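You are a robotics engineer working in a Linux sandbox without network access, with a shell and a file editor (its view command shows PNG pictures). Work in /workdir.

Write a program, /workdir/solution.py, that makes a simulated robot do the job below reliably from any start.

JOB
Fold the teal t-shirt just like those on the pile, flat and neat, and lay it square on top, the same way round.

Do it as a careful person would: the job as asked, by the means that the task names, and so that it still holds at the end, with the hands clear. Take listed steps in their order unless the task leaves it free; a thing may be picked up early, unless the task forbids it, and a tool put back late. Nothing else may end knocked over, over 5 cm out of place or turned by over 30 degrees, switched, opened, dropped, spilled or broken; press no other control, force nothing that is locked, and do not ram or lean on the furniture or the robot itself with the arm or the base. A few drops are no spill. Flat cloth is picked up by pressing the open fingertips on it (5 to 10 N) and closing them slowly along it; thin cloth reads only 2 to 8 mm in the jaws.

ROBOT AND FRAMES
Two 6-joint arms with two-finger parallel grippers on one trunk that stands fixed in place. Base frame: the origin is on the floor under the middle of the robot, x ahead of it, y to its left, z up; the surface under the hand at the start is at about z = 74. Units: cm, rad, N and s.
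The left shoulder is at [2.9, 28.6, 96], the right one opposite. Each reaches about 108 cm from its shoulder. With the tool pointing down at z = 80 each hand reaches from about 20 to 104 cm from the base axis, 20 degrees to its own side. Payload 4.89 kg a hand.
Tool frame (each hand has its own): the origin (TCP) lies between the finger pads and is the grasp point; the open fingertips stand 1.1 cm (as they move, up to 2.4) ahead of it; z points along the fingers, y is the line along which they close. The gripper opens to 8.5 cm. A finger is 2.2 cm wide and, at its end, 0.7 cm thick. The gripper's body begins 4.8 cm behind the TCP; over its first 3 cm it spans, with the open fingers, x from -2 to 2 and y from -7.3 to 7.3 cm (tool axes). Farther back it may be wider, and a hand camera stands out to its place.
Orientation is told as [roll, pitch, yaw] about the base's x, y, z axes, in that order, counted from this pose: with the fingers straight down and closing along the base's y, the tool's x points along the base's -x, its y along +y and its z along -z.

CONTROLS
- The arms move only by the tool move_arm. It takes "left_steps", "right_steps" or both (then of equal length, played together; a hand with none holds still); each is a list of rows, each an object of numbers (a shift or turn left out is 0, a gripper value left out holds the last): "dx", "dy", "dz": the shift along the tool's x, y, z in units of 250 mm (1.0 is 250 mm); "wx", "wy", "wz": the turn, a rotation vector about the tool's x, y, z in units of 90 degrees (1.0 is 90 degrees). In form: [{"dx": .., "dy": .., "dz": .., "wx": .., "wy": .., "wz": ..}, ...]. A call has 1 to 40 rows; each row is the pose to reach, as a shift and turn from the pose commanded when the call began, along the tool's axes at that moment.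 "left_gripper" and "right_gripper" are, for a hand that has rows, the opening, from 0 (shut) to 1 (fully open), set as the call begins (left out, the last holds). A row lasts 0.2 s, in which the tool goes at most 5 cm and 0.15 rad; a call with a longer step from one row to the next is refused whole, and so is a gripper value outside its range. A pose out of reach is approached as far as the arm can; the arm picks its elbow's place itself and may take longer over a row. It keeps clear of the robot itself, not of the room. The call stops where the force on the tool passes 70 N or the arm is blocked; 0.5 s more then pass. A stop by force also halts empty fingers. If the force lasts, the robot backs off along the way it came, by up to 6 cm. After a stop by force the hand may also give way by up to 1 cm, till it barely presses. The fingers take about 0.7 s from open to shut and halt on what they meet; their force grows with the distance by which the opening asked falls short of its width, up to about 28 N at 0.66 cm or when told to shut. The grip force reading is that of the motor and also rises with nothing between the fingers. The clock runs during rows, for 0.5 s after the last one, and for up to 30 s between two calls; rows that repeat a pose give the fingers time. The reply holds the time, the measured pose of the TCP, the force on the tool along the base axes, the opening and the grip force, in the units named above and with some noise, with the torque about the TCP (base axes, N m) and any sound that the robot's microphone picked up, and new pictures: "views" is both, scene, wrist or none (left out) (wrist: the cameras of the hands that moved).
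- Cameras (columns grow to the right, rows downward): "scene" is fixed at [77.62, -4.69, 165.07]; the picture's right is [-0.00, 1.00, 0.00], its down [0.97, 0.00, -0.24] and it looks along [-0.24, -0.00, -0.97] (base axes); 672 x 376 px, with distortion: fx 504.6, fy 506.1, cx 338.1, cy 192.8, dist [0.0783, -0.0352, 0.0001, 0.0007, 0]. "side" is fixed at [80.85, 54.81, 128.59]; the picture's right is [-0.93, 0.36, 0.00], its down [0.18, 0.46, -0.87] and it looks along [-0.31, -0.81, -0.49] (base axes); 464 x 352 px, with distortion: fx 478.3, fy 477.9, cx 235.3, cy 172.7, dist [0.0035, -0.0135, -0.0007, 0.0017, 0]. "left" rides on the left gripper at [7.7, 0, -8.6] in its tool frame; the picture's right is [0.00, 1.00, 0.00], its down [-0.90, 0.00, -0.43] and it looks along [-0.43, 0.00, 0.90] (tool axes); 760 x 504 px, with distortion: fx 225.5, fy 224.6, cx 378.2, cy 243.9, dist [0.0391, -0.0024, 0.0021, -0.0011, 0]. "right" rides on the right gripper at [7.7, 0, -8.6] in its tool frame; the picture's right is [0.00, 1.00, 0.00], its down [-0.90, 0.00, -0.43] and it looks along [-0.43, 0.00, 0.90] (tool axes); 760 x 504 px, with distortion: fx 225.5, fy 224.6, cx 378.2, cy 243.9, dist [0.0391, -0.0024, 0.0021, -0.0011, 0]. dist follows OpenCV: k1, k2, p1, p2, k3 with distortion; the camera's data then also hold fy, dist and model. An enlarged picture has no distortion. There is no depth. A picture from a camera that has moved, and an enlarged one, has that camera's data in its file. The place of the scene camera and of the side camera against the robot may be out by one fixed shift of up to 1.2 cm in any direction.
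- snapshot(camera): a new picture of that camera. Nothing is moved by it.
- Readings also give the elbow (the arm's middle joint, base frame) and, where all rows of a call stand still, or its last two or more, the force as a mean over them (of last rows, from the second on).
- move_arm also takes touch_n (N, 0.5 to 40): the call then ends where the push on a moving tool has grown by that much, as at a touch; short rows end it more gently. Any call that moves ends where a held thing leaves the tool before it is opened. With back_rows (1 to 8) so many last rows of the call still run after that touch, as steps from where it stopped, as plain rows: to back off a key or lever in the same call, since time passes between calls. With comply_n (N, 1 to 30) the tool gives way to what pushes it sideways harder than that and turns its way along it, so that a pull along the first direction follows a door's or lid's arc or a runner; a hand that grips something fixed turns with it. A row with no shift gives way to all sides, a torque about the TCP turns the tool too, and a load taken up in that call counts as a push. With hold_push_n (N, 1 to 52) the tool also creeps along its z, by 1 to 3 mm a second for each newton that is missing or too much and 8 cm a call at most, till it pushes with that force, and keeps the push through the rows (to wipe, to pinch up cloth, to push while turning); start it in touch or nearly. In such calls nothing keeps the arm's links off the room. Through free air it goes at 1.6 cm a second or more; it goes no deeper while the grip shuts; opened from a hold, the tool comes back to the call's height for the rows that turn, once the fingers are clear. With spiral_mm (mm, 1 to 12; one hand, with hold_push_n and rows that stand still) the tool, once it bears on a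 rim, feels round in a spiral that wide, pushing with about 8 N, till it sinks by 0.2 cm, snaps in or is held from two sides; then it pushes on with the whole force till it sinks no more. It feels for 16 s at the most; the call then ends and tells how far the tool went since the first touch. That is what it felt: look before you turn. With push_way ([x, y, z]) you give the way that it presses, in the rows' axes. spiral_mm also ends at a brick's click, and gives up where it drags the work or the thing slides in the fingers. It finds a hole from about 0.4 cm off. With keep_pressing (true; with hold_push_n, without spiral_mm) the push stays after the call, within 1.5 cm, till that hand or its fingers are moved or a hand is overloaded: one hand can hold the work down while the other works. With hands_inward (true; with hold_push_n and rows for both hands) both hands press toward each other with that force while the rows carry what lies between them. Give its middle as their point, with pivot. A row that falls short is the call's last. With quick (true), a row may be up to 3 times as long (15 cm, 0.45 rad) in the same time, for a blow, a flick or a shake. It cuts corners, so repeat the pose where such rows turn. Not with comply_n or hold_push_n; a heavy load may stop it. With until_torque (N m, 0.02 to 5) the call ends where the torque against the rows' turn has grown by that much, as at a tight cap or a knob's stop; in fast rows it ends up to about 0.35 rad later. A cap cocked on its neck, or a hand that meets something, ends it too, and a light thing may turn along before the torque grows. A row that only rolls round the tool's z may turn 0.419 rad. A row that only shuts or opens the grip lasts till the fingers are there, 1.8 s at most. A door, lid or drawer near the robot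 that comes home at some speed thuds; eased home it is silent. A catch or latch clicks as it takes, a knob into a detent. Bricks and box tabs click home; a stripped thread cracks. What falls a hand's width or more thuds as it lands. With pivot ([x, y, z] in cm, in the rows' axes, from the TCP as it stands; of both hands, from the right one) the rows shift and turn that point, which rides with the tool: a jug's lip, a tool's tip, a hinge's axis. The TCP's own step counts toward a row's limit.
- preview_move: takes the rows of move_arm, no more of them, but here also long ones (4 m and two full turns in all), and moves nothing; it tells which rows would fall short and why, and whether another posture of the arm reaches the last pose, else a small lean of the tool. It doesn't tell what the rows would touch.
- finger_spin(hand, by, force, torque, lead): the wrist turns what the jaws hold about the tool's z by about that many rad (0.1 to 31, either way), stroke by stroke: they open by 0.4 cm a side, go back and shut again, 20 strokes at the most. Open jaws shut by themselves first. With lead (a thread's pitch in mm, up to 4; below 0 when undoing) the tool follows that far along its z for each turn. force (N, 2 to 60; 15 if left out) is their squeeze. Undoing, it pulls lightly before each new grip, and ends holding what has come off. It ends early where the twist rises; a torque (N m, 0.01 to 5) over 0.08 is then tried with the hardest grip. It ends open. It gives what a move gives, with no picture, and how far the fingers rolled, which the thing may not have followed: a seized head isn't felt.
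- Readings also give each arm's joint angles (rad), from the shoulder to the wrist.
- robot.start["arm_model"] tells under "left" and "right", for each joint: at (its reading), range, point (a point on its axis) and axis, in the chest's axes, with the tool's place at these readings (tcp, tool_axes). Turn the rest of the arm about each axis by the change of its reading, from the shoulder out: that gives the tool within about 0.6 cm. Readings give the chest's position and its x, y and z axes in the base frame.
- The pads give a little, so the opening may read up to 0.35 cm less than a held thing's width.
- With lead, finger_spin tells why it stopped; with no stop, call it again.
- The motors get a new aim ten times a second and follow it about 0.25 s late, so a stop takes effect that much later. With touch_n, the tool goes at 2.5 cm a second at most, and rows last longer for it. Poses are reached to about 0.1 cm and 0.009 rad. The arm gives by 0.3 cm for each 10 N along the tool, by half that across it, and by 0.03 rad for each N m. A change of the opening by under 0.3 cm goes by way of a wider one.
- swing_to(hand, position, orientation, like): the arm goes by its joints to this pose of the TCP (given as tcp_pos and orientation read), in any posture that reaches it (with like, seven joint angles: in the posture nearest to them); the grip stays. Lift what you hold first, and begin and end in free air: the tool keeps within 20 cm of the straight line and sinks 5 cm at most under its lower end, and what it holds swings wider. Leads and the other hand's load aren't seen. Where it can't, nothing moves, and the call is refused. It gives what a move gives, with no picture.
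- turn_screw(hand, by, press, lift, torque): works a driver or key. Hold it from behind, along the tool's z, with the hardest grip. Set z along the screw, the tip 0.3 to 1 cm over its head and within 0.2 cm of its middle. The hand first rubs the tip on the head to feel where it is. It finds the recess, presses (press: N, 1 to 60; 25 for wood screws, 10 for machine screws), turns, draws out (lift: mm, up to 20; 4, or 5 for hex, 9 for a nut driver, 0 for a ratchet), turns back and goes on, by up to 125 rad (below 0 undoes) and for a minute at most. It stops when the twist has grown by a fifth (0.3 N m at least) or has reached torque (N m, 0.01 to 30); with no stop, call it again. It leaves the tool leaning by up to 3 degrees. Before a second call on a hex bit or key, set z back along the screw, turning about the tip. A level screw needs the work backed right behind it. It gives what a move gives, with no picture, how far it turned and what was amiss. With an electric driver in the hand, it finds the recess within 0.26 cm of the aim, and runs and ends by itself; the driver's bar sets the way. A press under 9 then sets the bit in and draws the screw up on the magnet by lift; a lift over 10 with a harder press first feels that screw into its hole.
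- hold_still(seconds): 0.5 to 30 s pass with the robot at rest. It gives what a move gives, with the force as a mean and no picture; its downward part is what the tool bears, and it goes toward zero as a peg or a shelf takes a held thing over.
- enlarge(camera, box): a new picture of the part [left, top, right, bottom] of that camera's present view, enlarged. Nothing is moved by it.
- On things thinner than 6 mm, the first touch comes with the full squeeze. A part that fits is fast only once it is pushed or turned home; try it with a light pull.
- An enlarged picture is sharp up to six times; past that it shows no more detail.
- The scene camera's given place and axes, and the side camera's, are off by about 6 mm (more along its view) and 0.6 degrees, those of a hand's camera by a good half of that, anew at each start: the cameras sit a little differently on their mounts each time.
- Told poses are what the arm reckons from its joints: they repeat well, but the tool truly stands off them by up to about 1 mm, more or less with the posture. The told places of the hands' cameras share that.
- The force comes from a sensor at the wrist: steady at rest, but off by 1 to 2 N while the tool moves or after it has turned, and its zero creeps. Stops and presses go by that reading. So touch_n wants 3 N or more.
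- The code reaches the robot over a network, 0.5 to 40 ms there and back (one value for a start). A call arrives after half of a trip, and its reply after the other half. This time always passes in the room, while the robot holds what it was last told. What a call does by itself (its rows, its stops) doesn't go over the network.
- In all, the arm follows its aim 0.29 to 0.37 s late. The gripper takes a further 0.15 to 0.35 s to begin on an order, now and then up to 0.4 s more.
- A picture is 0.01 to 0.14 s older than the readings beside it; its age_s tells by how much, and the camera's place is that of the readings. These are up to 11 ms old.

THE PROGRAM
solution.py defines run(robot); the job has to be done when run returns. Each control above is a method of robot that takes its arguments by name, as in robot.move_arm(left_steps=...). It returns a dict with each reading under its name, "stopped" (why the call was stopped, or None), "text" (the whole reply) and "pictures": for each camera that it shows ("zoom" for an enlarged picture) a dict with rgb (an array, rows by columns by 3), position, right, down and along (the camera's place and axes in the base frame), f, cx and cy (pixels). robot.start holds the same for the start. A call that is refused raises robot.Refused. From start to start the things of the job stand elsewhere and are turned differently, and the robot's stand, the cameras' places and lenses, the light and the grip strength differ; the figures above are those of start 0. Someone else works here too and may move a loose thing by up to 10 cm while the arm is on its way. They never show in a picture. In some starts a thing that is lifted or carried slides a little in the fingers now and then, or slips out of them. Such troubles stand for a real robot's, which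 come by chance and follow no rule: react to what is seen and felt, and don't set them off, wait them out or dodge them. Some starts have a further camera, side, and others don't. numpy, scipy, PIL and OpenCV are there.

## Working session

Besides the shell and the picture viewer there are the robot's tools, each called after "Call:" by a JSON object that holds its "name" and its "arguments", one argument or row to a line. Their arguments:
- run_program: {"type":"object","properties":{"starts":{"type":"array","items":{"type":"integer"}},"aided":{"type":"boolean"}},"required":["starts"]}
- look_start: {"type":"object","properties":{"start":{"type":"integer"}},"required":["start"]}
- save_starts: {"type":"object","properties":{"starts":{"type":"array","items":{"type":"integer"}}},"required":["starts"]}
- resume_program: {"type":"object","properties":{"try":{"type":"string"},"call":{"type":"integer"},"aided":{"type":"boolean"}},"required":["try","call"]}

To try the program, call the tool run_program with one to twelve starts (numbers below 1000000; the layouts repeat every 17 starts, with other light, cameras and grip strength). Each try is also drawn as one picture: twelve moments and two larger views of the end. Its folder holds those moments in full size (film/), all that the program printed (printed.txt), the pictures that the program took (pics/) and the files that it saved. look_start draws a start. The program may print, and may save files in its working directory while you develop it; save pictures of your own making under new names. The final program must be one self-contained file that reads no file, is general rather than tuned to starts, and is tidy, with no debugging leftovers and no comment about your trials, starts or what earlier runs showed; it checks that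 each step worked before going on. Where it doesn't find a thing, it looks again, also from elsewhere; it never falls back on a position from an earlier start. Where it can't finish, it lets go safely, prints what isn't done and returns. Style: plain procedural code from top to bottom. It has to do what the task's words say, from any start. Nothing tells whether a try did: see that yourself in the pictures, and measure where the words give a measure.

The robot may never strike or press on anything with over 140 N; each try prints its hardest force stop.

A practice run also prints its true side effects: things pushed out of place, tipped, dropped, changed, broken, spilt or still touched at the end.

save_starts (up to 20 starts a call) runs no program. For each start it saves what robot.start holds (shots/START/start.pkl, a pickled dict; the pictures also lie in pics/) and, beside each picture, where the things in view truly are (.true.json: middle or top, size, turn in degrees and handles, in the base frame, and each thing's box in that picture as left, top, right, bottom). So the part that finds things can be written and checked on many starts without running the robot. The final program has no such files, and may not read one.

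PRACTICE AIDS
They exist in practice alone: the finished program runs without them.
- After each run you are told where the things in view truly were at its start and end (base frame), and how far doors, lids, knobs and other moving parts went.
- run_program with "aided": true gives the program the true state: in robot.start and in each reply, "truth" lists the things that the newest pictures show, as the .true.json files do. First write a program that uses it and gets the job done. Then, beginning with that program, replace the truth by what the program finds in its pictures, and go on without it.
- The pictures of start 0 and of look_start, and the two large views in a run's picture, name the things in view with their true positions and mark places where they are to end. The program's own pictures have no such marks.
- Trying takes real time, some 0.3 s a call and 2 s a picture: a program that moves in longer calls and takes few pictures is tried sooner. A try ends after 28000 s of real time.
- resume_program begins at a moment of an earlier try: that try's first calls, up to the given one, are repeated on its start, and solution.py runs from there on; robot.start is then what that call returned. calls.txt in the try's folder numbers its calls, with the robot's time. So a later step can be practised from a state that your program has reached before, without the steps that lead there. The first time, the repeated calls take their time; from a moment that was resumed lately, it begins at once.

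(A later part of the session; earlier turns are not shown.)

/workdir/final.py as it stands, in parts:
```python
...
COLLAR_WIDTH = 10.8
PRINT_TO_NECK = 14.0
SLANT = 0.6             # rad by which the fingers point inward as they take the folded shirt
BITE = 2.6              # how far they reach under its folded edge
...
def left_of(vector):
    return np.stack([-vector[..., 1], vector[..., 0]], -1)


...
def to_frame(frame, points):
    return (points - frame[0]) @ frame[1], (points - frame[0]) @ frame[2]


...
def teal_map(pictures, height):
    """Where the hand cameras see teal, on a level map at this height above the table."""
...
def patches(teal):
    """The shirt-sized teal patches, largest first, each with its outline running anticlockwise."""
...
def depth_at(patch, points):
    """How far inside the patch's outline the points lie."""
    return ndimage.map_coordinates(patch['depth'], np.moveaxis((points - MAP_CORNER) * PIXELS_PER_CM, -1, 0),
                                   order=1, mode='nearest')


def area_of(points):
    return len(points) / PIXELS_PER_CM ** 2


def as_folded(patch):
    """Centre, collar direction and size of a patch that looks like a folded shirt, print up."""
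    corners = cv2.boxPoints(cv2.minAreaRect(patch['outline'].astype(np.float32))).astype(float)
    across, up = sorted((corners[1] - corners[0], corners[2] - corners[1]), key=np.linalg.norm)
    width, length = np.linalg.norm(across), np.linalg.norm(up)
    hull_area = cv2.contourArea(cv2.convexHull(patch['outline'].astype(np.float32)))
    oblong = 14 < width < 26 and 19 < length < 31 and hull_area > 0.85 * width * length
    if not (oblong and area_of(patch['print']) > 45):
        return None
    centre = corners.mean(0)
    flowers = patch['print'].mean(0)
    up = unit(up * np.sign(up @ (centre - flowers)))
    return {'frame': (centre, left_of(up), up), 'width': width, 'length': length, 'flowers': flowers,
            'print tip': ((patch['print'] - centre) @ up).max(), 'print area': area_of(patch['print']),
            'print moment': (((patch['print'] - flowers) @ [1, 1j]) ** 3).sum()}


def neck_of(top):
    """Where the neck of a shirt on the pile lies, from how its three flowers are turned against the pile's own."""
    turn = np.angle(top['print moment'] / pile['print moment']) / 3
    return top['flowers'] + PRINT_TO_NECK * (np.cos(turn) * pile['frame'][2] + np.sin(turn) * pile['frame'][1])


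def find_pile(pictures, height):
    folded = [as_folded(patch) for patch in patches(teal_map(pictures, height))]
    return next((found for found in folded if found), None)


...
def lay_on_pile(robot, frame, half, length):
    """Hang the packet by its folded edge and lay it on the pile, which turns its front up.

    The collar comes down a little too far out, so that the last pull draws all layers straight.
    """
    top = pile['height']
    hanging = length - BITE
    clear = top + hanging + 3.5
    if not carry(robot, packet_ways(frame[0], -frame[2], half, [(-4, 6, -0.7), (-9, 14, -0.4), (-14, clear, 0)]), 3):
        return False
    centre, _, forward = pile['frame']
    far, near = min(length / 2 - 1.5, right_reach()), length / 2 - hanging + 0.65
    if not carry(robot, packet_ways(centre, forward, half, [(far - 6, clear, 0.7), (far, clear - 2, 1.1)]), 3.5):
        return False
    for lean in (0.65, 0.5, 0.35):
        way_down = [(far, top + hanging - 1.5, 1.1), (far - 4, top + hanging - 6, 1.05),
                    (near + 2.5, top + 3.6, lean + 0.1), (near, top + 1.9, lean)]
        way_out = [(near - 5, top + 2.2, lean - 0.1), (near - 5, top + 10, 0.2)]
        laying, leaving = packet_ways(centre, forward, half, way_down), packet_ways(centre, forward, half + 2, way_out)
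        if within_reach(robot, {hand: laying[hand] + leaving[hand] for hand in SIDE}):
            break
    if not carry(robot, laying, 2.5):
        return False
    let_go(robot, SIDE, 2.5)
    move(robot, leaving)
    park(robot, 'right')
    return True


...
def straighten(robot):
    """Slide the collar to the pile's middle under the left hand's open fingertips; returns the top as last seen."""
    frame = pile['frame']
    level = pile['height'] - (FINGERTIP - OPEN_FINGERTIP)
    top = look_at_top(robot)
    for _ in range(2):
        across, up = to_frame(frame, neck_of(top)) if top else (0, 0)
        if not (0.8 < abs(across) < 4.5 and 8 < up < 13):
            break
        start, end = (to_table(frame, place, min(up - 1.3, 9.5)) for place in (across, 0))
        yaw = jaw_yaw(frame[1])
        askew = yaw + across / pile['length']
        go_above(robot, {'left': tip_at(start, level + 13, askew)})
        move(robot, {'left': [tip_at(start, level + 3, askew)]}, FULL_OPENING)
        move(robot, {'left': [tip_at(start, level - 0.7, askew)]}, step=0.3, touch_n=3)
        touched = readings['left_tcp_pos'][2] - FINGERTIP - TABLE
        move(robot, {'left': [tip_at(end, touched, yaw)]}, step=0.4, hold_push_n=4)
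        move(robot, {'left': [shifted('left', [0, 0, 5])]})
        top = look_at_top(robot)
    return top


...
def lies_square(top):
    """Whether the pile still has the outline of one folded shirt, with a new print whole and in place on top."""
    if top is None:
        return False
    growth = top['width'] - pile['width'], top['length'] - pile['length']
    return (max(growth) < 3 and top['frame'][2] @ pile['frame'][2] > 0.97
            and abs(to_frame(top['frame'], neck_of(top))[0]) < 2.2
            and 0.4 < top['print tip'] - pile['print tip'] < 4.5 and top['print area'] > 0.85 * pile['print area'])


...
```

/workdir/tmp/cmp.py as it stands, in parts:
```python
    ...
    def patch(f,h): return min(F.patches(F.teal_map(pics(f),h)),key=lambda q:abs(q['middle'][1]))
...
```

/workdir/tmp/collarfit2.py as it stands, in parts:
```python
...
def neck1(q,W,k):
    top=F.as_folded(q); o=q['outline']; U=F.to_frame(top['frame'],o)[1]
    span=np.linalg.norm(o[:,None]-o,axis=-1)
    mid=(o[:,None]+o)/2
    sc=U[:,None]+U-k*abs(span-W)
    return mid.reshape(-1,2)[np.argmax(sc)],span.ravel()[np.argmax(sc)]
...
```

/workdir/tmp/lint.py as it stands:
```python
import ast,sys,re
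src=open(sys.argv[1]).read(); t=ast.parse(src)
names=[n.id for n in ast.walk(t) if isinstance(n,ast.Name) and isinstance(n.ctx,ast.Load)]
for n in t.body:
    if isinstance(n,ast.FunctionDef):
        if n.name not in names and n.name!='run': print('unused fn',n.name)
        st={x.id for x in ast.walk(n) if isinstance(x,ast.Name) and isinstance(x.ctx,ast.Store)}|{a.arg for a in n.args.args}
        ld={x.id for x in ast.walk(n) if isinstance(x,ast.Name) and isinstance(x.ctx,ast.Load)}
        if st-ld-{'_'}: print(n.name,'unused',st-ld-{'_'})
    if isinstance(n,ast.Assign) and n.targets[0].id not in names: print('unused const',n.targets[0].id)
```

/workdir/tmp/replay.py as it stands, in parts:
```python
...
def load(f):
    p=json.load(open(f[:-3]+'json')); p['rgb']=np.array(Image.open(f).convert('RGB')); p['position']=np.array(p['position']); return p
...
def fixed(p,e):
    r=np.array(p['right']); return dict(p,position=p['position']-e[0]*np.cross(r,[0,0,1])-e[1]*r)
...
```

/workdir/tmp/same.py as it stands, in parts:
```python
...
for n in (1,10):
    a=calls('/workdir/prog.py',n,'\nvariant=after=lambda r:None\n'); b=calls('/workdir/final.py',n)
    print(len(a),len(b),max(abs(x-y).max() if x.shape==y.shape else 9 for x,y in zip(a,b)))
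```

```bash
cd /workdir && cat >> tmp/collarfit2.py <<'E'
print('---')
for run,s,q,q0,(px,py,yaw),neck in items:
    a=np.radians(yaw+90); up=np.array([np.cos(a),np.sin(a)]); m,sp=neck1(q,10.8,0.5); e=m-neck[:2]
    top=F.as_folded(q); m0,sp0=neck1(q0,10.8,0.5)
    print(run,s,np.round([e@F.left_of(up),e@up,sp,F.to_frame(top['frame'],m)[0],top['frame'][2]@up,(top['flowers']-top['frame'][0])@up,F.depth_at(q,m[None])[0],sp0],2).tolist())
E
python3 tmp/collarfit2.py | sed -n '/---/,$p'
```

```text
---
025 51 [0.09, -0.02, 10.04, 0.26, 1.0, -3.03, -0.85, 10.2]
025 52 [0.19, -0.12, 10.16, -0.42, 1.0, -3.06, -0.79, 10.15]
025 53 [0.37, 0.81, 9.67, 1.03, 1.0, -4.54, -0.54, 9.69]
025 55 [0.31, -0.3, 10.62, -0.03, 1.0, -2.88, -0.79, 10.11]
025 56 [-0.18, -0.62, 10.63, 0.4, 1.0, -2.49, -0.71, 10.71]
025 57 [0.39, 0.02, 10.59, -0.65, 1.0, -2.74, -0.83, 10.64]
025 61 [0.29, 0.0, 10.18, -0.43, 1.0, -2.99, -0.88, 10.17]
025 62 [-0.32, -0.29, 10.71, 0.8, 1.0, -2.67, -0.59, 10.18]
025 63 [-0.16, -0.19, 10.47, 0.82, 1.0, -2.98, -0.09, 9.69]
025 64 [-0.19, 0.15, 10.52, 0.4, 1.0, -3.41, -0.42, 10.09]
025 65 [-0.39, 0.1, 10.43, 1.4, 1.0, -3.07, -0.18, 10.14]
025 67 [0.38, -0.31, 10.73, -0.15, 1.0, -2.32, -0.59, 10.15]
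026 68 [0.38, -0.49, 10.74, -0.43, 1.0, -1.64, -0.47, 10.09]
026 69 [0.59, -0.43, 10.81, 0.56, 1.0, -1.61, -0.9, 10.18]
026 70 [0.25, 0.13, 10.55, -0.1, 1.0, -2.73, -0.92, 10.21]
026 71 [-0.41, 0.13, 10.64, 0.81, 1.0, -2.32, -0.74, 10.09]
026 73 [0.63, 0.18, 10.46, 0.16, 1.0, -1.63, -0.75, 10.14]
026 74 [0.24, 0.47, 10.6, -0.77, 1.0, -2.56, -0.7, 10.16]
026 75 [-0.15, -0.78, 10.28, 0.16, 0.99, -2.25, -0.25, 10.08]
026 77 [0.17, -0.26, 10.68, -0.16, 1.0, -2.48, -0.63, 10.15]
026 80 [-0.15, -0.34, 10.74, -0.54, 1.0, -2.13, -0.56, 10.21]
026 81 [-0.57, -0.03, 10.7, 0.31, 1.0, -2.82, -0.79, 10.2]
026 82 [-0.63, 0.02, 10.61, 1.13, 1.0, -2.78, -0.75, 10.12]
026 83 [-0.92, -22.91, 10.9, 0.45, -1.0, 1.31, 0.25, 10.2]
029 119 [-0.25, -0.07, 10.6, -0.4, 1.0, -2.48, -0.7, 10.18]
029 120 [0.07, -0.02, 10.17, -0.31, 1.0, -2.28, -0.78, 9.7]
029 122 [0.04, -0.13, 10.56, -0.6, 1.0, -2.87, -0.81, 9.67]
029 123 [-0.28, -0.16, 10.72, 0.19, 1.0, -2.13, -0.7, 10.14]
029 126 [-0.34, -0.22, 10.58, -0.36, 1.0, -3.08, -0.81, 10.09]
029 127 [-0.06, -0.2, 10.83, -0.11, 1.0, -1.87, -0.3, 10.16]
029 129 [0.47, 0.15, 10.48, 0.59, 1.0, -3.35, -0.96, 9.71]
029 130 [0.42, -0.04, 10.71, 0.13, 1.0, -2.36, -0.73, 10.2]
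029 131 [-0.3, -0.17, 10.72, 0.08, 1.0, -2.15, -0.4, 10.07]
029 133 [-0.27, -0.13, 10.63, -0.28, 1.0, -2.72, -0.74, 9.68]
029 134 [0.2, -0.14, 10.72, -0.12, 1.0, -2.28, -0.67, 10.17]
029 135 [0.13, -0.64, 10.79, 0.39, 1.0, -2.1, -0.35, 9.74]
031 136 [-0.2, -0.67, 10.67, 1.04, 0.99, -1.78, -0.22, 10.11]
031 137 [0.26, -0.15, 10.66, -0.86, 1.0, -2.51, -0.52, 10.17]
031 138 [-0.51, -0.35, 10.85, 0.33, 1.0, -1.73, -0.19, 10.59]
031 139 [0.17, -0.2, 10.19, -0.53, 1.0, -2.37, -0.63, 9.67]
031 140 [0.21, -0.83, 10.8, -1.24, 1.0, -1.82, -0.01, 10.23]
031 141 [-0.06, -0.31, 10.37, 0.03, 1.0, -2.0, -0.55, 10.12]
031 142 [0.12, -0.63, 10.71, -0.96, 1.0, -2.31, -0.56, 10.19]
031 143 [0.37, -0.04, 10.7, -0.22, 1.0, -1.98, -0.61, 10.1]
031 144 [0.11, -0.5, 10.7, -0.82, 1.0, -2.4, -0.46, 10.17]
031 145 [-0.31, -0.03, 10.23, -0.23, 1.0, -2.15, -0.54, 10.16]
031 146 [0.13, -0.3, 10.49, 0.19, 1.0, -2.68, -0.89, 10.1]
031 147 [0.44, -0.13, 10.55, 0.12, 1.0, -2.17, -0.71, 9.7]
033 148 [0.4, 0.36, 10.72, -0.65, 1.0, -2.61, -0.68, 10.18]
033 149 [0.06, 0.25, 10.59, -0.5, 1.0, -2.73, -0.89, 10.08]
033 150 [0.52, 0.47, 10.64, -0.44, 1.0, -2.3, -0.71, 10.15]
033 151 [0.32, 0.53, 10.6, 0.53, 1.0, -2.8, -0.96, 10.05]
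033 152 [0.19, 0.56, 10.7, -0.57, 1.0, -2.95, -0.82, 10.12]
033 153 [0.5, 0.49, 10.61, -0.02, 1.0, -3.47, -0.81, 10.62]
033 154 [0.13, 0.52, 10.65, 0.24, 1.0, -3.33, -0.92, 9.72]
033 155 [0.09, 0.41, 10.63, 0.13, 1.0, -3.05, -0.72, 10.11]
033 156 [0.23, 0.6, 10.59, -0.58, 1.0, -2.21, -0.9, 10.13]
033 157 [-0.33, 0.09, 10.74, -0.06, 1.0, -2.68, -0.55, 10.12]
033 158 [0.29, 0.43, 10.6, 0.0, 1.0, -2.79, -0.89, 10.17]
033 159 [-0.13, 0.27, 10.69, -0.84, 1.0, -2.71, -0.74, 10.12]
```

```bash
cd /workdir && python3 - <<'E'
s=open('final.py').read()
s=s.replace("PRINT_TO_NECK = 14.0\n","")
a=s.index("            'print tip': ((patch['print'] - centre)")
b=s.index("def find_pile")
s=s[:a]+"""            'print tip': ((patch['print'] - centre) @ up).max(), 'print area': area_of(patch['print']),
            'neck': neck_of(patch['outline'], up)}


"""+s[b:]
s=s.replace('''def as_folded(patch):''','''def neck_of(outline, up):
    """The middle between a folded shirt's collar points: the foremost pair that lies a collar's width apart."""
    span = np.linalg.norm(outline[:, None] - outline, axis=-1)
    middles = (outline[:, None] + outline) / 2
    return middles.reshape(-1, 2)[np.argmax(middles @ up - abs(span - COLLAR_WIDTH) / 4)]


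def as_folded(patch):''')
s=s.replace("to_frame(frame, neck_of(top)) if top","to_frame(frame, top['neck']) if top")
s=s.replace("to_frame(top['frame'], neck_of(top))[0]","to_frame(top['frame'], top['neck'])[0]")
s=s.replace("0.8 < abs(across) < 4.5","1.3 < abs(across) < 4.5")
open('final.py','w').write(s)
E
diff old/final_033.py final.py; python3 tmp/lint.py final.py; ls shots | head -3; f=$(ls shots/*/pics/*scene.true.json | head -1); python3 -c "
import json,sys
for t in (lambda d:d if isinstance(d,list) else d.get('things',d))(json.load(open('$f'))): print(t)"
```

```text
23d22
< PRINT_TO_NECK = 14.0
289a289,295
> def neck_of(outline, up):
>     """The middle between a folded shirt's collar points: the foremost pair that lies a collar's width apart."""
>     span = np.linalg.norm(outline[:, None] - outline, axis=-1)
>     middles = (outline[:, None] + outline) / 2
>     return middles.reshape(-1, 2)[np.argmax(middles @ up - abs(span - COLLAR_WIDTH) / 4)]
> 
> 
304,310c310
<             'print moment': (((patch['print'] - flowers) @ [1, 1j]) ** 3).sum()}
< 
< 
< def neck_of(top):
<     """Where the neck of a shirt on the pile lies, from how its three flowers are turned against the pile's own."""
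<     turn = np.angle(top['print moment'] / pile['print moment']) / 3
<     return top['flowers'] + PRINT_TO_NECK * (np.cos(turn) * pile['frame'][2] + np.sin(turn) * pile['frame'][1])
---
>             'neck': neck_of(patch['outline'], up)}
921,922c921,922
<         across, up = to_frame(frame, neck_of(top)) if top else (0, 0)
<         if not (0.8 < abs(across) < 4.5 and 8 < up < 13):
---
>         across, up = to_frame(frame, top['neck']) if top else (0, 0)
>         if not (1.3 < abs(across) < 4.5 and 8 < up < 13):
954c954
<             and abs(to_frame(top['frame'], neck_of(top))[0]) < 2.2
---
>             and abs(to_frame(top['frame'], top['neck'])[0]) < 2.2
0
1
10
{'name': 'teal t-shirt', 'centre': [74.3, -4.2, 76.2], 'corners': [[66.2, 1.7, 75.0], [73.6, -15.6, 76.0], [84.8, -11.3, 75.5], [82.5, 3.5, 74.2]], 'top_z': 81.0, 'own_corners': [[79.4, -3.5, 74.5], [77.6, -4.4, 74.2], [70.5, 1.5, 74.1], [82.7, -12.0, 74.1]], 'lies_open': 0.23, 'neck': [69.5, -8.6, 74.2], 'box': [270, 233, 399, 361]}
{'name': 'shirt basket', 'centre': [75.5, -49.2, 77.0], 'size': [27.0, 27.0, 6.0], 'yaw': -93.0, 'tilt': 0, 'foot_top_z': [74.0, 80.0], 'box': [-13, 215, 166, 391]}
{'name': 'folded teal t-shirt', 'centre': [74.4, 35.5, 77.1], 'size': [18.9, 22.9, 2.1], 'yaw': -89.0, 'tilt': 0, 'foot_top_z': [76.1, 78.2], 'box': [515, 229, 641, 367]}
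{'name': 'folded teal t-shirt', 'centre': [75.4, 35.9, 75.0], 'size': [18.9, 22.9, 2.1], 'yaw': -91.0, 'tilt': 0, 'foot_top_z': [73.8, 76.2], 'box': [520, 294, 635, 369]}
```

```bash
cd /workdir && cat > tmp/edges.py <<'E'
"""Edges of the top shirt against the pile's own, both from calibrated pictures."""
import sys,glob,json,numpy as np,cv2
sys.path.insert(0,'/workdir'); sys.path.insert(0,'/workdir/tmp'); import final as F, replay as R
for run in sys.argv[1:]:
  T=json.load(open(f'/workdir/tmp/end_{run}.json')); rows=[]
  for s,((px,py,yaw),neck) in T.items():
    d=f'/workdir/runs/{run}_start{s}'; c=R.cal(d)
    fl=[f for f in sorted(glob.glob(d+'/pics/*_left.png')) if not glob.glob(f.replace('left','right'))]
    first,last=(R.fixed(R.load(f),c['left'][0]) for f in (fl[0],fl[-1]))
    def ext(p,h,cx,cy,yaw):
        q=[x for x in F.patches(F.teal_map([p],h)) if F.as_folded(x)][0]
        a=np.radians(yaw+90); up=np.array([np.cos(a),np.sin(a)]); A,U=F.to_frame((np.array([cx,cy]),F.left_of(up),up),q['outline'])
        n=F.as_folded(q)['neck']-[cx,cy]
        return [U.min(),U.max(),A.max(),A.min(),n@up,n@F.left_of(up)]
    e0=ext(first,3.1,*R.P[int(s)%17]); e1=ext(last,5.2,px,py,yaw); rows.append(e0+e1)
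    print(run,s,'pile',np.round(e0,1).tolist(),'top',np.round(e1,1).tolist(),'past',np.round((np.array(e1)-e0)[:4]*[-1,1,1,-1],1).tolist())
  A=np.array(rows); print('mean',A.mean(0).round(2).tolist()); print('sd  ',A.std(0).round(2).tolist())
E
sleep 2; python3 tmp/edges.py 031 033
```

```text
031 136 pile [-11.2, 10.5, 8.9, -9.1, 10.4, 0.1] top [-12.1, 12.3, 11.2, -10.1, 11.5, 2.5] past [1.0, 1.8, 2.2, 1.0]
031 137 pile [-11.1, 10.5, 9.0, -8.9, 10.3, 0.3] top [-12.5, 11.1, 10.8, -9.8, 11.0, 0.1] past [1.5, 0.6, 1.8, 0.9]
031 138 pile [-11.1, 10.8, 8.9, -9.3, 10.8, -0.0] top [-12.5, 12.1, 11.2, -10.3, 11.6, 0.9] past [1.4, 1.3, 2.3, 1.1]
031 139 pile [-10.7, 10.5, 8.9, -8.6, 10.4, 0.1] top [-11.8, 10.9, 10.5, -9.0, 10.9, -0.1] past [1.2, 0.4, 1.6, 0.4]
031 140 pile [-10.9, 10.5, 9.1, -8.8, 10.3, 0.3] top [-12.3, 11.5, 10.0, -10.5, 11.1, -2.3] past [1.4, 1.0, 0.9, 1.7]
031 141 pile [-11.1, 10.5, 9.1, -9.0, 10.2, 0.3] top [-12.5, 11.3, 10.5, -10.1, 10.9, 0.8] past [1.4, 0.8, 1.4, 1.1]
031 142 pile [-11.0, 10.0, 8.9, -8.6, 9.9, 0.3] top [-12.4, 10.7, 9.0, -9.8, 10.4, -1.7] past [1.4, 0.8, 0.1, 1.2]
031 143 pile [-11.2, 10.6, 9.4, -8.7, 10.5, 0.5] top [-12.8, 11.7, 11.1, -10.3, 11.5, 0.4] past [1.6, 1.1, 1.7, 1.6]
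031 144 pile [-11.1, 10.0, 8.8, -8.7, 9.9, 0.3] top [-12.5, 11.2, 10.3, -10.4, 10.7, -1.2] past [1.4, 1.2, 1.5, 1.6]
031 145 pile [-11.0, 10.9, 9.2, -8.9, 10.8, 0.4] top [-12.9, 11.9, 11.2, -9.3, 11.2, 1.4] past [1.9, 1.0, 2.0, 0.4]
031 146 pile [-11.1, 10.1, 8.8, -8.8, 10.0, 0.2] top [-12.8, 11.2, 10.0, -9.5, 11.0, 0.2] past [1.7, 1.1, 1.1, 0.7]
031 147 pile [-10.8, 10.6, 9.1, -8.6, 10.5, 0.6] top [-12.3, 12.0, 10.1, -9.3, 11.8, 0.8] past [1.5, 1.4, 1.0, 0.7]
mean [-11.02, 10.46, 9.02, -8.84, 10.33, 0.28, -12.47, 11.5, 10.49, -9.87, 11.13, 0.16]
sd   [0.15, 0.28, 0.16, 0.2, 0.27, 0.17, 0.3, 0.48, 0.63, 0.47, 0.38, 1.27]
033 148 pile [-11.0, 10.5, 9.3, -8.6, 10.3, 0.4] top [-12.0, 11.3, 10.6, -9.7, 11.0, -0.7] past [1.1, 0.8, 1.3, 1.1]
033 149 pile [-11.0, 10.3, 9.0, -8.9, 10.2, 0.3] top [-12.1, 11.3, 10.1, -9.4, 11.0, -0.2] past [1.1, 0.9, 1.2, 0.6]
033 150 pile [-11.0, 10.8, 9.3, -8.7, 10.6, 0.4] top [-12.0, 12.3, 10.5, -9.4, 12.0, -0.5] past [1.0, 1.5, 1.2, 0.7]
033 151 pile [-10.9, 10.7, 9.2, -8.7, 10.6, 0.2] top [-12.3, 11.9, 10.7, -8.9, 11.3, 1.8] past [1.4, 1.2, 1.4, 0.1]
033 152 pile [-10.9, 10.6, 9.0, -8.8, 10.5, 0.4] top [-12.4, 10.8, 10.0, -10.2, 10.7, -0.7] past [1.5, 0.3, 1.1, 1.4]
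033 153 pile [-11.1, 10.5, 9.2, -8.8, 10.3, 0.6] top [-11.8, 11.4, 10.9, -8.7, 10.9, 1.4] past [0.6, 0.9, 1.7, -0.1]
033 154 pile [-10.9, 10.3, 8.9, -8.7, 10.1, 0.3] top [-12.1, 10.2, 9.9, -9.4, 9.9, 0.7] past [1.3, -0.1, 1.0, 0.6]
033 155 pile [-11.0, 10.5, 8.8, -9.0, 10.3, 0.0] top [-12.1, 10.8, 9.8, -9.3, 10.7, -0.0] past [1.1, 0.3, 0.9, 0.4]
033 156 pile [-11.2, 10.6, 9.4, -8.7, 10.6, 0.4] top [-13.1, 11.0, 10.5, -9.4, 10.9, -0.2] past [1.9, 0.4, 1.1, 0.7]
033 157 pile [-11.0, 10.3, 8.8, -8.9, 10.2, 0.2] top [-11.9, 10.6, 9.0, -10.0, 10.3, -0.5] past [1.0, 0.3, 0.2, 1.1]
033 158 pile [-11.4, 10.3, 9.3, -9.0, 10.1, 0.2] top [-12.8, 11.5, 10.6, -9.0, 10.9, 1.1] past [1.4, 1.2, 1.4, 0.0]
033 159 pile [-11.2, 10.4, 9.1, -8.8, 10.2, 0.4] top [-12.7, 10.6, 10.6, -8.3, 10.2, 1.0] past [1.5, 0.2, 1.5, -0.5]
mean [-11.04, 10.48, 9.1, -8.8, 10.33, 0.31, -12.28, 11.13, 10.27, -9.31, 10.82, 0.25]
sd   [0.16, 0.15, 0.19, 0.1, 0.17, 0.14, 0.39, 0.57, 0.5, 0.52, 0.52, 0.84]
```

```bash
cd /workdir && sed -i 's|length / 2 - hanging + 0.65|length / 2 - hanging + 0.95|' final.py && grep -n "hanging + 0.95" final.py && python3 tmp/lint.py final.py; cp final.py solution.py && timeout 500 python3 fake2.py 1 2>&1 | tail -2
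```

```text
893:    far, near = min(length / 2 - 1.5, right_reach()), length / 2 - hanging + 0.95
Not done: the shirt could not be spread flat, so it is neither folded nor stacked.
1 208 calls
```

Call:
{"name": "run_program", "arguments": {
  "starts": [160,161,162,163,164,165,166,167,168,169,170,171]
}}

```text
start 160: the program ran to its end; ended at 223 s after 75 calls; force stops 0; side effects: none; picture: runs/034_start160/film.png
truly, at the start (base frame, cm): teal t-shirt middle [74.3, 5.8, 76.2], its own corners (two of the hem, then the upper outer ends) [[79.4, 6.5, 74.5], [77.6, 5.6, 74.2], [70.5, 11.5, 74.1], [82.7, -2.0, 74.1]], the middle of its top edge [69.5, 1.4, 74.2], 23% lying open; folded teal t-shirt middle [66.6, 40.9, 77.1], turned -114.0 degrees; folded teal t-shirt middle [67.5, 41.3, 75.0], turned -117.0 degrees
truly, at the end (base frame, cm): teal t-shirt middle [64.7, 41.9, 79.4], its own corners (two of the hem, then the upper outer ends) [[73.1, 42.7, 79.0], [71.0, 34.9, 78.6], [68.9, 43.8, 78.8], [65.9, 39.0, 80.2]], the middle of its top edge [75.4, 37.0, 78.4], 29% lying open; folded teal t-shirt middle [66.6, 40.9, 77.1], turned -114.0 degrees; folded teal t-shirt middle [67.5, 41.3, 75.0], turned -117.0 degrees; shirt basket middle [74.9, -41.3, 77.0], turned -82.0 degrees
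Done: the shirt lies folded on the pile.

start 161: the program ran to its end; ended at 239 s after 85 calls; force stops 1, the hardest at 70 N; side effects: none; picture: runs/034_start161/film.png
truly, at the start (base frame, cm): teal t-shirt middle [69.3, 5.8, 76.2], its own corners (two of the hem, then the upper outer ends) [[74.4, 6.5, 74.5], [72.6, 5.6, 74.2], [65.5, 11.5, 74.1], [77.7, -2.0, 74.1]], the middle of its top edge [64.5, 1.4, 74.2], 23% lying open; folded teal t-shirt middle [71.3, 43.9, 77.1], turned -70.0 degrees; folded teal t-shirt middle [72.1, 44.8, 75.0], turned -72.0 degrees; shirt basket middle [72.5, -43.5, 77.0], turned -90.0 degrees
truly, at the end (base frame, cm): teal t-shirt middle [69.7, 41.9, 79.4], its own corners (two of the hem, then the upper outer ends) [[78.5, 46.8, 78.8], [77.5, 41.0, 78.9], [73.2, 37.8, 79.1], [74.4, 41.4, 80.5]], the middle of its top edge [79.7, 47.2, 78.4], 29% lying open; folded teal t-shirt middle [71.0, 43.5, 77.1], turned -67.0 degrees; folded teal t-shirt middle [71.6, 44.2, 75.0], turned -70.0 degrees; shirt basket middle [72.5, -43.5, 77.0], turned -90.0 degrees
Done: the shirt lies folded on the pile.

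start 162: the program ran to its end; ended at 264 s after 92 calls; force stops 0; side effects: none; picture: runs/034_start162/film.png
truly, at the start (base frame, cm): teal t-shirt middle [69.3, 5.8, 76.2], its own corners (two of the hem, then the upper outer ends) [[74.4, 6.5, 74.5], [72.6, 5.6, 74.2], [65.5, 11.5, 74.1], [77.7, -2.0, 74.1]], the middle of its top edge [64.5, 1.4, 74.2], 23% lying open; shirt basket middle [72.6, -37.9, 77.0], turned -70.0 degrees; folded teal t-shirt middle [77.8, 37.1, 77.1], turned -110.0 degrees; folded teal t-shirt middle [78.7, 37.4, 75.0], turned -113.0 degrees
truly, at the end (base frame, cm): teal t-shirt middle [76.3, 37.4, 79.3], its own corners (two of the hem, then the upper outer ends) [[86.6, 37.7, 78.9], [81.6, 30.4, 79.0], [80.8, 38.6, 79.3], [81.0, 32.5, 79.5]], the middle of its top edge [87.3, 33.2, 78.3], 30% lying open; shirt basket middle [72.6, -37.9, 77.0], turned -70.0 degrees; folded teal t-shirt middle [77.7, 37.1, 77.1], turned -110.0 degrees; folded teal t-shirt middle [78.7, 37.4, 75.0], turned -113.0 degrees
Done: the shirt lies folded on the pile.

start 163: the program ran to its end; ended at 219 s after 77 calls; force stops 0; side effects: none; picture: runs/034_start163/film.png
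truly, at the start (base frame, cm): teal t-shirt middle [69.3, 5.8, 76.2], its own corners (two of the hem, then the upper outer ends) [[74.4, 6.5, 74.5], [72.6, 5.6, 74.2], [65.5, 11.5, 74.1], [77.7, -2.0, 74.1]], the middle of its top edge [64.5, 1.4, 74.2], 23% lying open; folded teal t-shirt middle [62.8, 37.4, 77.1], turned -61.0 degrees; folded teal t-shirt middle [63.4, 37.8, 75.0], turned -64.0 degrees; shirt basket middle [71.9, -41.5, 77.0], turned -106.0 degrees
truly, at the end (base frame, cm): teal t-shirt middle [62.0, 37.1, 79.4], its own corners (two of the hem, then the upper outer ends) [[66.3, 45.9, 78.5], [69.1, 36.3, 79.8], [63.0, 37.0, 78.7], [67.3, 36.1, 80.3]], the middle of its top edge [72.8, 43.5, 78.1], 31% lying open; folded teal t-shirt middle [62.8, 37.4, 77.1], turned -61.0 degrees; folded teal t-shirt middle [63.4, 37.8, 75.0], turned -64.0 degrees; shirt basket middle [71.9, -41.5, 77.0], turned -106.0 degrees
Done: the shirt lies folded on the pile.

start 164: the program ran to its end; ended at 227 s after 76 calls; force stops 0; side effects: none; picture: runs/034_start164/film.png
truly, at the start (base frame, cm): teal t-shirt middle [69.3, 5.8, 76.2], its own corners (two of the hem, then the upper outer ends) [[74.4, 6.5, 74.5], [72.6, 5.6, 74.2], [65.5, 11.5, 74.1], [77.7, -2.0, 74.1]], the middle of its top edge [64.5, 1.4, 74.2], 23% lying open; folded teal t-shirt middle [63.7, 39.5, 77.1], turned -67.0 degrees; folded teal t-shirt middle [64.5, 40.2, 75.0], turned -69.0 degrees; shirt basket middle [76.3, -37.9, 77.0], turned -100.0 degrees
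truly, at the end (base frame, cm): teal t-shirt middle [62.8, 38.2, 79.4], its own corners (two of the hem, then the upper outer ends) [[71.5, 44.5, 79.5], [71.8, 38.3, 79.2], [64.3, 42.2, 79.0], [67.6, 35.1, 79.5]], the middle of its top edge [72.9, 43.3, 78.8], 28% lying open; folded teal t-shirt middle [63.7, 39.5, 77.1], turned -67.0 degrees; folded teal t-shirt middle [64.5, 40.2, 75.0], turned -69.0 degrees; shirt basket middle [76.3, -37.9, 77.0], turned -100.0 degrees
Done: the shirt lies folded on the pile.

start 165: the program ran to its end; ended at 241 s after 83 calls; force stops 0; side effects: none; picture: runs/034_start165/film.png
truly, at the start (base frame, cm): teal t-shirt middle [69.3, 0.8, 76.2], its own corners (two of the hem, then the upper outer ends) [[74.4, 1.5, 74.5], [72.6, 0.6, 74.2], [65.5, 6.5, 74.1], [77.7, -7.0, 74.1]], the middle of its top edge [64.5, -3.6, 74.2], 23% lying open; shirt basket middle [78.5, -49.3, 77.0], turned -86.0 degrees; folded teal t-shirt middle [70.5, 28.4, 77.1], turned -73.0 degrees; folded teal t-shirt middle [71.5, 29.5, 75.0], turned -75.0 degrees
truly, at the end (base frame, cm): teal t-shirt middle [68.8, 27.8, 79.4], its own corners (two of the hem, then the upper outer ends) [[77.0, 34.6, 78.6], [77.5, 28.2, 79.1], [71.6, 28.7, 78.6], [70.4, 28.0, 79.6]], the middle of its top edge [79.7, 31.0, 78.3], 27% lying open; folded teal t-shirt middle [70.5, 28.4, 77.1], turned -73.0 degrees; folded teal t-shirt middle [71.5, 29.5, 75.0], turned -76.0 degrees
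Done: the shirt lies folded on the pile.

start 166: the program ran to its end; ended at 217 s after 75 calls; force stops 0; side effects: none; picture: runs/034_start166/film.png
truly, at the start (base frame, cm): teal t-shirt middle [69.3, 5.8, 76.2], its own corners (two of the hem, then the upper outer ends) [[74.4, 6.5, 74.5], [72.6, 5.6, 74.2], [65.5, 11.5, 74.1], [77.7, -2.0, 74.1]], the middle of its top edge [64.5, 1.4, 74.2], 23% lying open; folded teal t-shirt middle [60.9, 33.8, 77.1], turned -105.0 degrees; folded teal t-shirt middle [61.8, 33.8, 75.0], turned -107.0 degrees
truly, at the end (base frame, cm): teal t-shirt middle [59.4, 34.5, 79.4], its own corners (two of the hem, then the upper outer ends) [[68.3, 38.5, 78.6], [65.9, 29.6, 78.8], [60.0, 33.7, 78.6], [62.9, 29.4, 79.8]], the middle of its top edge [70.8, 30.6, 78.3], 30% lying open; folded teal t-shirt middle [60.9, 33.8, 77.1], turned -105.0 degrees; folded teal t-shirt middle [61.8, 33.8, 75.0], turned -107.0 degrees; shirt basket middle [78.9, -39.3, 77.0], turned -81.0 degrees
Done: the shirt lies folded on the pile.

start 167: the program ran to its end; ended at 219 s after 75 calls; force stops 0; side effects: none; picture: runs/034_start167/film.png
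truly, at the start (base frame, cm): teal t-shirt middle [69.3, 5.8, 76.2], its own corners (two of the hem, then the upper outer ends) [[74.4, 6.5, 74.5], [72.6, 5.6, 74.2], [65.5, 11.5, 74.1], [77.7, -2.0, 74.1]], the middle of its top edge [64.5, 1.4, 74.2], 23% lying open; folded teal t-shirt middle [57.2, 50.2, 77.1], turned -90.0 degrees; folded teal t-shirt middle [58.2, 50.5, 75.0], turned -93.0 degrees
truly, at the end (base frame, cm): teal t-shirt middle [55.5, 50.9, 79.4], its own corners (two of the hem, then the upper outer ends) [[63.5, 53.7, 78.9], [63.6, 48.8, 79.3], [59.2, 55.0, 79.4], [56.3, 49.7, 79.2]], the middle of its top edge [67.3, 51.1, 78.3], 27% lying open; folded teal t-shirt middle [57.2, 50.2, 77.1], turned -90.0 degrees; folded teal t-shirt middle [58.2, 50.5, 75.0], turned -93.0 degrees
Done: the shirt lies folded on the pile.

start 168: the program ran to its end; ended at 217 s after 76 calls; force stops 0; side effects: none; picture: runs/034_start168/film.png
truly, at the start (base frame, cm): teal t-shirt middle [69.3, 5.8, 76.2], its own corners (two of the hem, then the upper outer ends) [[74.4, 6.5, 74.5], [72.6, 5.6, 74.2], [65.5, 11.5, 74.1], [77.7, -2.0, 74.1]], the middle of its top edge [64.5, 1.4, 74.2], 23% lying open; folded teal t-shirt middle [57.3, 48.7, 77.1], turned -100.0 degrees; folded teal t-shirt middle [58.3, 48.5, 75.0], turned -103.0 degrees; shirt basket middle [70.7, -39.8, 77.0], turned -75.0 degrees
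truly, at the end (base frame, cm): teal t-shirt middle [55.6, 49.3, 79.3], its own corners (two of the hem, then the upper outer ends) [[65.5, 55.2, 78.5], [61.7, 44.2, 78.9], [57.0, 49.2, 79.3], [58.4, 44.1, 79.9]], the middle of its top edge [67.8, 48.1, 78.3], 30% lying open; folded teal t-shirt middle [57.3, 48.7, 77.1], turned -100.0 degrees; folded teal t-shirt middle [58.3, 48.5, 75.0], turned -103.0 degrees; shirt basket middle [70.7, -39.8, 77.0], turned -75.0 degrees
Done: the shirt lies folded on the pile.

start 169: the program ran to its end; ended at 476 s after 167 calls; force stops 0; side effects: none; picture: runs/034_start169/film.png
truly, at the start (base frame, cm): teal t-shirt middle [69.3, 5.8, 76.2], its own corners (two of the hem, then the upper outer ends) [[74.4, 6.5, 74.5], [72.6, 5.6, 74.2], [65.5, 11.5, 74.1], [77.7, -2.0, 74.1]], the middle of its top edge [64.5, 1.4, 74.2], 23% lying open; shirt basket middle [72.7, -38.3, 77.0], turned -72.0 degrees; folded teal t-shirt middle [71.9, 44.5, 77.1], turned -67.0 degrees; folded teal t-shirt middle [72.6, 45.2, 75.0], turned -69.0 degrees
truly, at the end (base frame, cm): teal t-shirt middle [69.8, 43.1, 79.4], its own corners (two of the hem, then the upper outer ends) [[77.3, 49.8, 79.4], [80.9, 44.6, 78.8], [70.3, 43.6, 78.6], [69.2, 44.5, 80.0]], the middle of its top edge [79.7, 47.1, 79.1], 27% lying open; folded teal t-shirt middle [71.0, 44.1, 77.1], turned -64.0 degrees; folded teal t-shirt middle [71.6, 44.5, 75.0], turned -66.0 degrees; shirt basket middle [72.7, -38.3, 77.0], turned -72.0 degrees
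Done: the shirt lies folded on the pile.

start 170: the program ran to its end; ended at 226 s after 77 calls; force stops 0; side effects: none; picture: runs/034_start170/film.png
truly, at the start (base frame, cm): teal t-shirt middle [74.3, -4.2, 76.2], its own corners (two of the hem, then the upper outer ends) [[79.4, -3.5, 74.5], [77.6, -4.4, 74.2], [70.5, 1.5, 74.1], [82.7, -12.0, 74.1]], the middle of its top edge [69.5, -8.6, 74.2], 23% lying open; folded teal t-shirt middle [74.4, 35.5, 77.1], turned -89.0 degrees; folded teal t-shirt middle [75.4, 35.8, 75.0], turned -92.0 degrees; shirt basket middle [75.5, -49.2, 77.0], turned -93.0 degrees
truly, at the end (base frame, cm): teal t-shirt middle [73.0, 36.3, 79.3], its own corners (two of the hem, then the upper outer ends) [[81.3, 41.8, 78.6], [80.2, 32.5, 79.3], [77.3, 40.1, 78.9], [77.8, 31.9, 79.8]], the middle of its top edge [85.6, 37.0, 78.3], 31% lying open; folded teal t-shirt middle [74.4, 35.5, 77.1], turned -89.0 degrees; folded teal t-shirt middle [75.4, 35.8, 75.0], turned -92.0 degrees; shirt basket middle [75.5, -49.2, 77.0], turned -93.0 degrees
Done: the shirt lies folded on the pile.

start 171: the program ran to its end; ended at 244 s after 84 calls; force stops 0; side effects: none; picture: runs/034_start171/film.png
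truly, at the start (base frame, cm): teal t-shirt middle [69.3, 5.8, 76.2], its own corners (two of the hem, then the upper outer ends) [[74.4, 6.5, 74.5], [72.6, 5.6, 74.2], [65.5, 11.5, 74.1], [77.7, -2.0, 74.1]], the middle of its top edge [64.5, 1.4, 74.2], 23% lying open; folded teal t-shirt middle [80.0, 44.5, 77.1], turned -68.0 degrees; folded teal t-shirt middle [80.8, 45.3, 75.0], turned -71.0 degrees; shirt basket middle [72.2, -39.6, 77.0], turned -80.0 degrees
truly, at the end (base frame, cm): teal t-shirt middle [77.3, 44.5, 79.3], its own corners (two of the hem, then the upper outer ends) [[83.1, 53.2, 79.0], [86.1, 44.8, 78.7], [79.1, 48.0, 79.2], [83.6, 42.1, 79.7]], the middle of its top edge [87.9, 50.0, 78.3], 29% lying open; shirt basket middle [72.2, -39.6, 77.0], turned -80.0 degrees; folded teal t-shirt middle [78.7, 44.6, 77.1], turned -64.0 degrees
Done: the shirt lies folded on the pile.
```

```bash
cd /workdir; cp final.py old/final_034.py; cat > tmp/end_034.json <<'E'
{"160":[[66.6,40.9,-114],[75.4,37.0,78.4]],
"161":[[71.0,43.5,-67],[79.7,47.2,78.4]],
"162":[[77.7,37.1,-110],[87.3,33.2,78.3]],
"163":[[62.8,37.4,-61],[72.8,43.5,78.1]],
"164":[[63.7,39.5,-67],[72.9,43.3,78.8]],
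"165":[[70.5,28.4,-73],[79.7,31.0,78.3]],
"166":[[60.9,33.8,-105],[70.8,30.6,78.3]],
"167":[[57.2,50.2,-90],[67.3,51.1,78.3]],
"168":[[57.3,48.7,-100],[67.8,48.1,78.3]],
"169":[[71.0,44.1,-64],[79.7,47.1,79.1]],
"170":[[74.4,35.5,-89],[85.6,37.0,78.3]],
"171":[[78.7,44.6,-64],[87.9,50.0,78.3]]}
E
python3 tmp/judge.py 034; python3 tmp/edges.py 034; grep -n -i "stop\|force" runs/034_start161/calls.txt | head
```

```text
160 neck along 9.6 across 0.0 z 78.4 | outline near -13.1 far 10.3 left 9.4 right -10.2
161 neck along 9.5 across 0.0 z 78.4 | outline near -12.6 far 10.7 left 10.0 right -10.5
162 neck along 10.4 across -0.4 z 78.3 | outline near -12.2 far 11.2 left 10.4 right -10.1
163 neck along 11.7 across 0.5 z 78.1 | outline near -11.5 far 12.5 left 10.5 right -9.9
164 neck along 10.0 across -0.1 z 78.8 | outline near -11.3 far 11.8 left 8.9 right -10.5
165 neck along 9.6 across -0.2 z 78.3 | outline near -12.2 far 10.3 left 9.6 right -8.8
166 neck along 10.4 across -0.5 z 78.3 | outline near -12.2 far 11.5 left 10.7 right -9.2
167 neck along 10.1 across 0.9 z 78.3 | outline near -12.3 far 11.3 left 9.7 right -8.8
168 neck along 10.4 across 1.2 z 78.3 | outline near -12.7 far 11.3 left 10.5 right -9.6
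169 neck along 9.1 across -1.1 z 79.1 | outline near -11.4 far 10.4 left 8.3 right -10.2
170 neck along 11.2 across 1.3 z 78.3 | outline near -11.8 far 12.3 left 10.8 right -9.3
171 neck along 10.6 across 0.8 z 78.3 | outline near -12.5 far 11.3 left 10.3 right -9.3
034 160 pile [-11.2, 10.4, 9.0, -8.9, 10.1, 0.2] top [-12.7, 10.3, 9.8, -9.5, 10.0, -0.2] past [1.5, -0.1, 0.8, 0.6]
034 161 pile [-11.1, 10.7, 8.9, -9.1, 10.6, 0.0] top [-12.4, 10.4, 9.6, -10.6, 10.3, -0.2] past [1.4, -0.3, 0.7, 1.5]
034 162 pile [-11.0, 10.5, 9.2, -8.6, 10.1, 0.5] top [-12.0, 10.9, 10.2, -10.0, 10.7, 0.1] past [1.0, 0.5, 1.0, 1.4]
034 163 pile [-11.0, 10.8, 9.2, -8.9, 10.6, 0.4] top [-11.3, 12.2, 10.3, -9.8, 12.0, 0.6] past [0.4, 1.4, 1.1, 0.9]
034 164 pile [-11.0, 10.4, 8.8, -9.0, 10.3, -0.1] top [-11.6, 11.0, 8.6, -10.5, 10.6, -0.2] past [0.6, 0.5, -0.2, 1.5]
034 165 pile [-11.1, 10.1, 8.8, -8.7, 10.0, 0.3] top [-12.1, 9.8, 9.0, -9.0, 9.7, -0.0] past [1.0, -0.3, 0.2, 0.3]
034 166 pile [-11.1, 10.3, 9.1, -8.7, 10.3, 0.3] top [-12.3, 10.9, 10.3, -9.2, 10.7, -0.3] past [1.2, 0.6, 1.2, 0.5]
034 167 pile [-11.0, 10.3, 8.8, -9.0, 10.1, -0.1] top [-12.2, 11.0, 9.5, -8.5, 10.3, 0.8] past [1.2, 0.7, 0.8, -0.5]
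034 168 pile [-11.0, 10.6, 9.1, -8.9, 10.4, 0.4] top [-12.3, 11.3, 10.7, -9.2, 10.8, 1.5] past [1.3, 0.6, 1.6, 0.3]
034 169 pile [-10.9, 10.1, 8.8, -8.6, 9.9, 0.5] top [-11.5, 10.0, 8.4, -9.8, 9.8, -1.3] past [0.6, -0.1, -0.4, 1.3]
034 170 pile [-10.7, 10.6, 9.1, -8.8, 10.5, 0.1] top [-11.7, 11.8, 10.7, -9.1, 11.3, 1.5] past [1.0, 1.1, 1.6, 0.3]
034 171 pile [-11.0, 10.3, 8.9, -8.8, 10.2, 0.2] top [-11.9, 11.5, 10.3, -9.0, 11.0, 0.9] past [0.9, 1.2, 1.4, 0.2]
mean [-10.99, 10.43, 8.98, -8.82, 10.27, 0.22, -12.0, 10.91, 9.79, -9.51, 10.6, 0.27]
sd   [0.11, 0.21, 0.15, 0.15, 0.23, 0.21, 0.4, 0.69, 0.75, 0.62, 0.62, 0.77]
```

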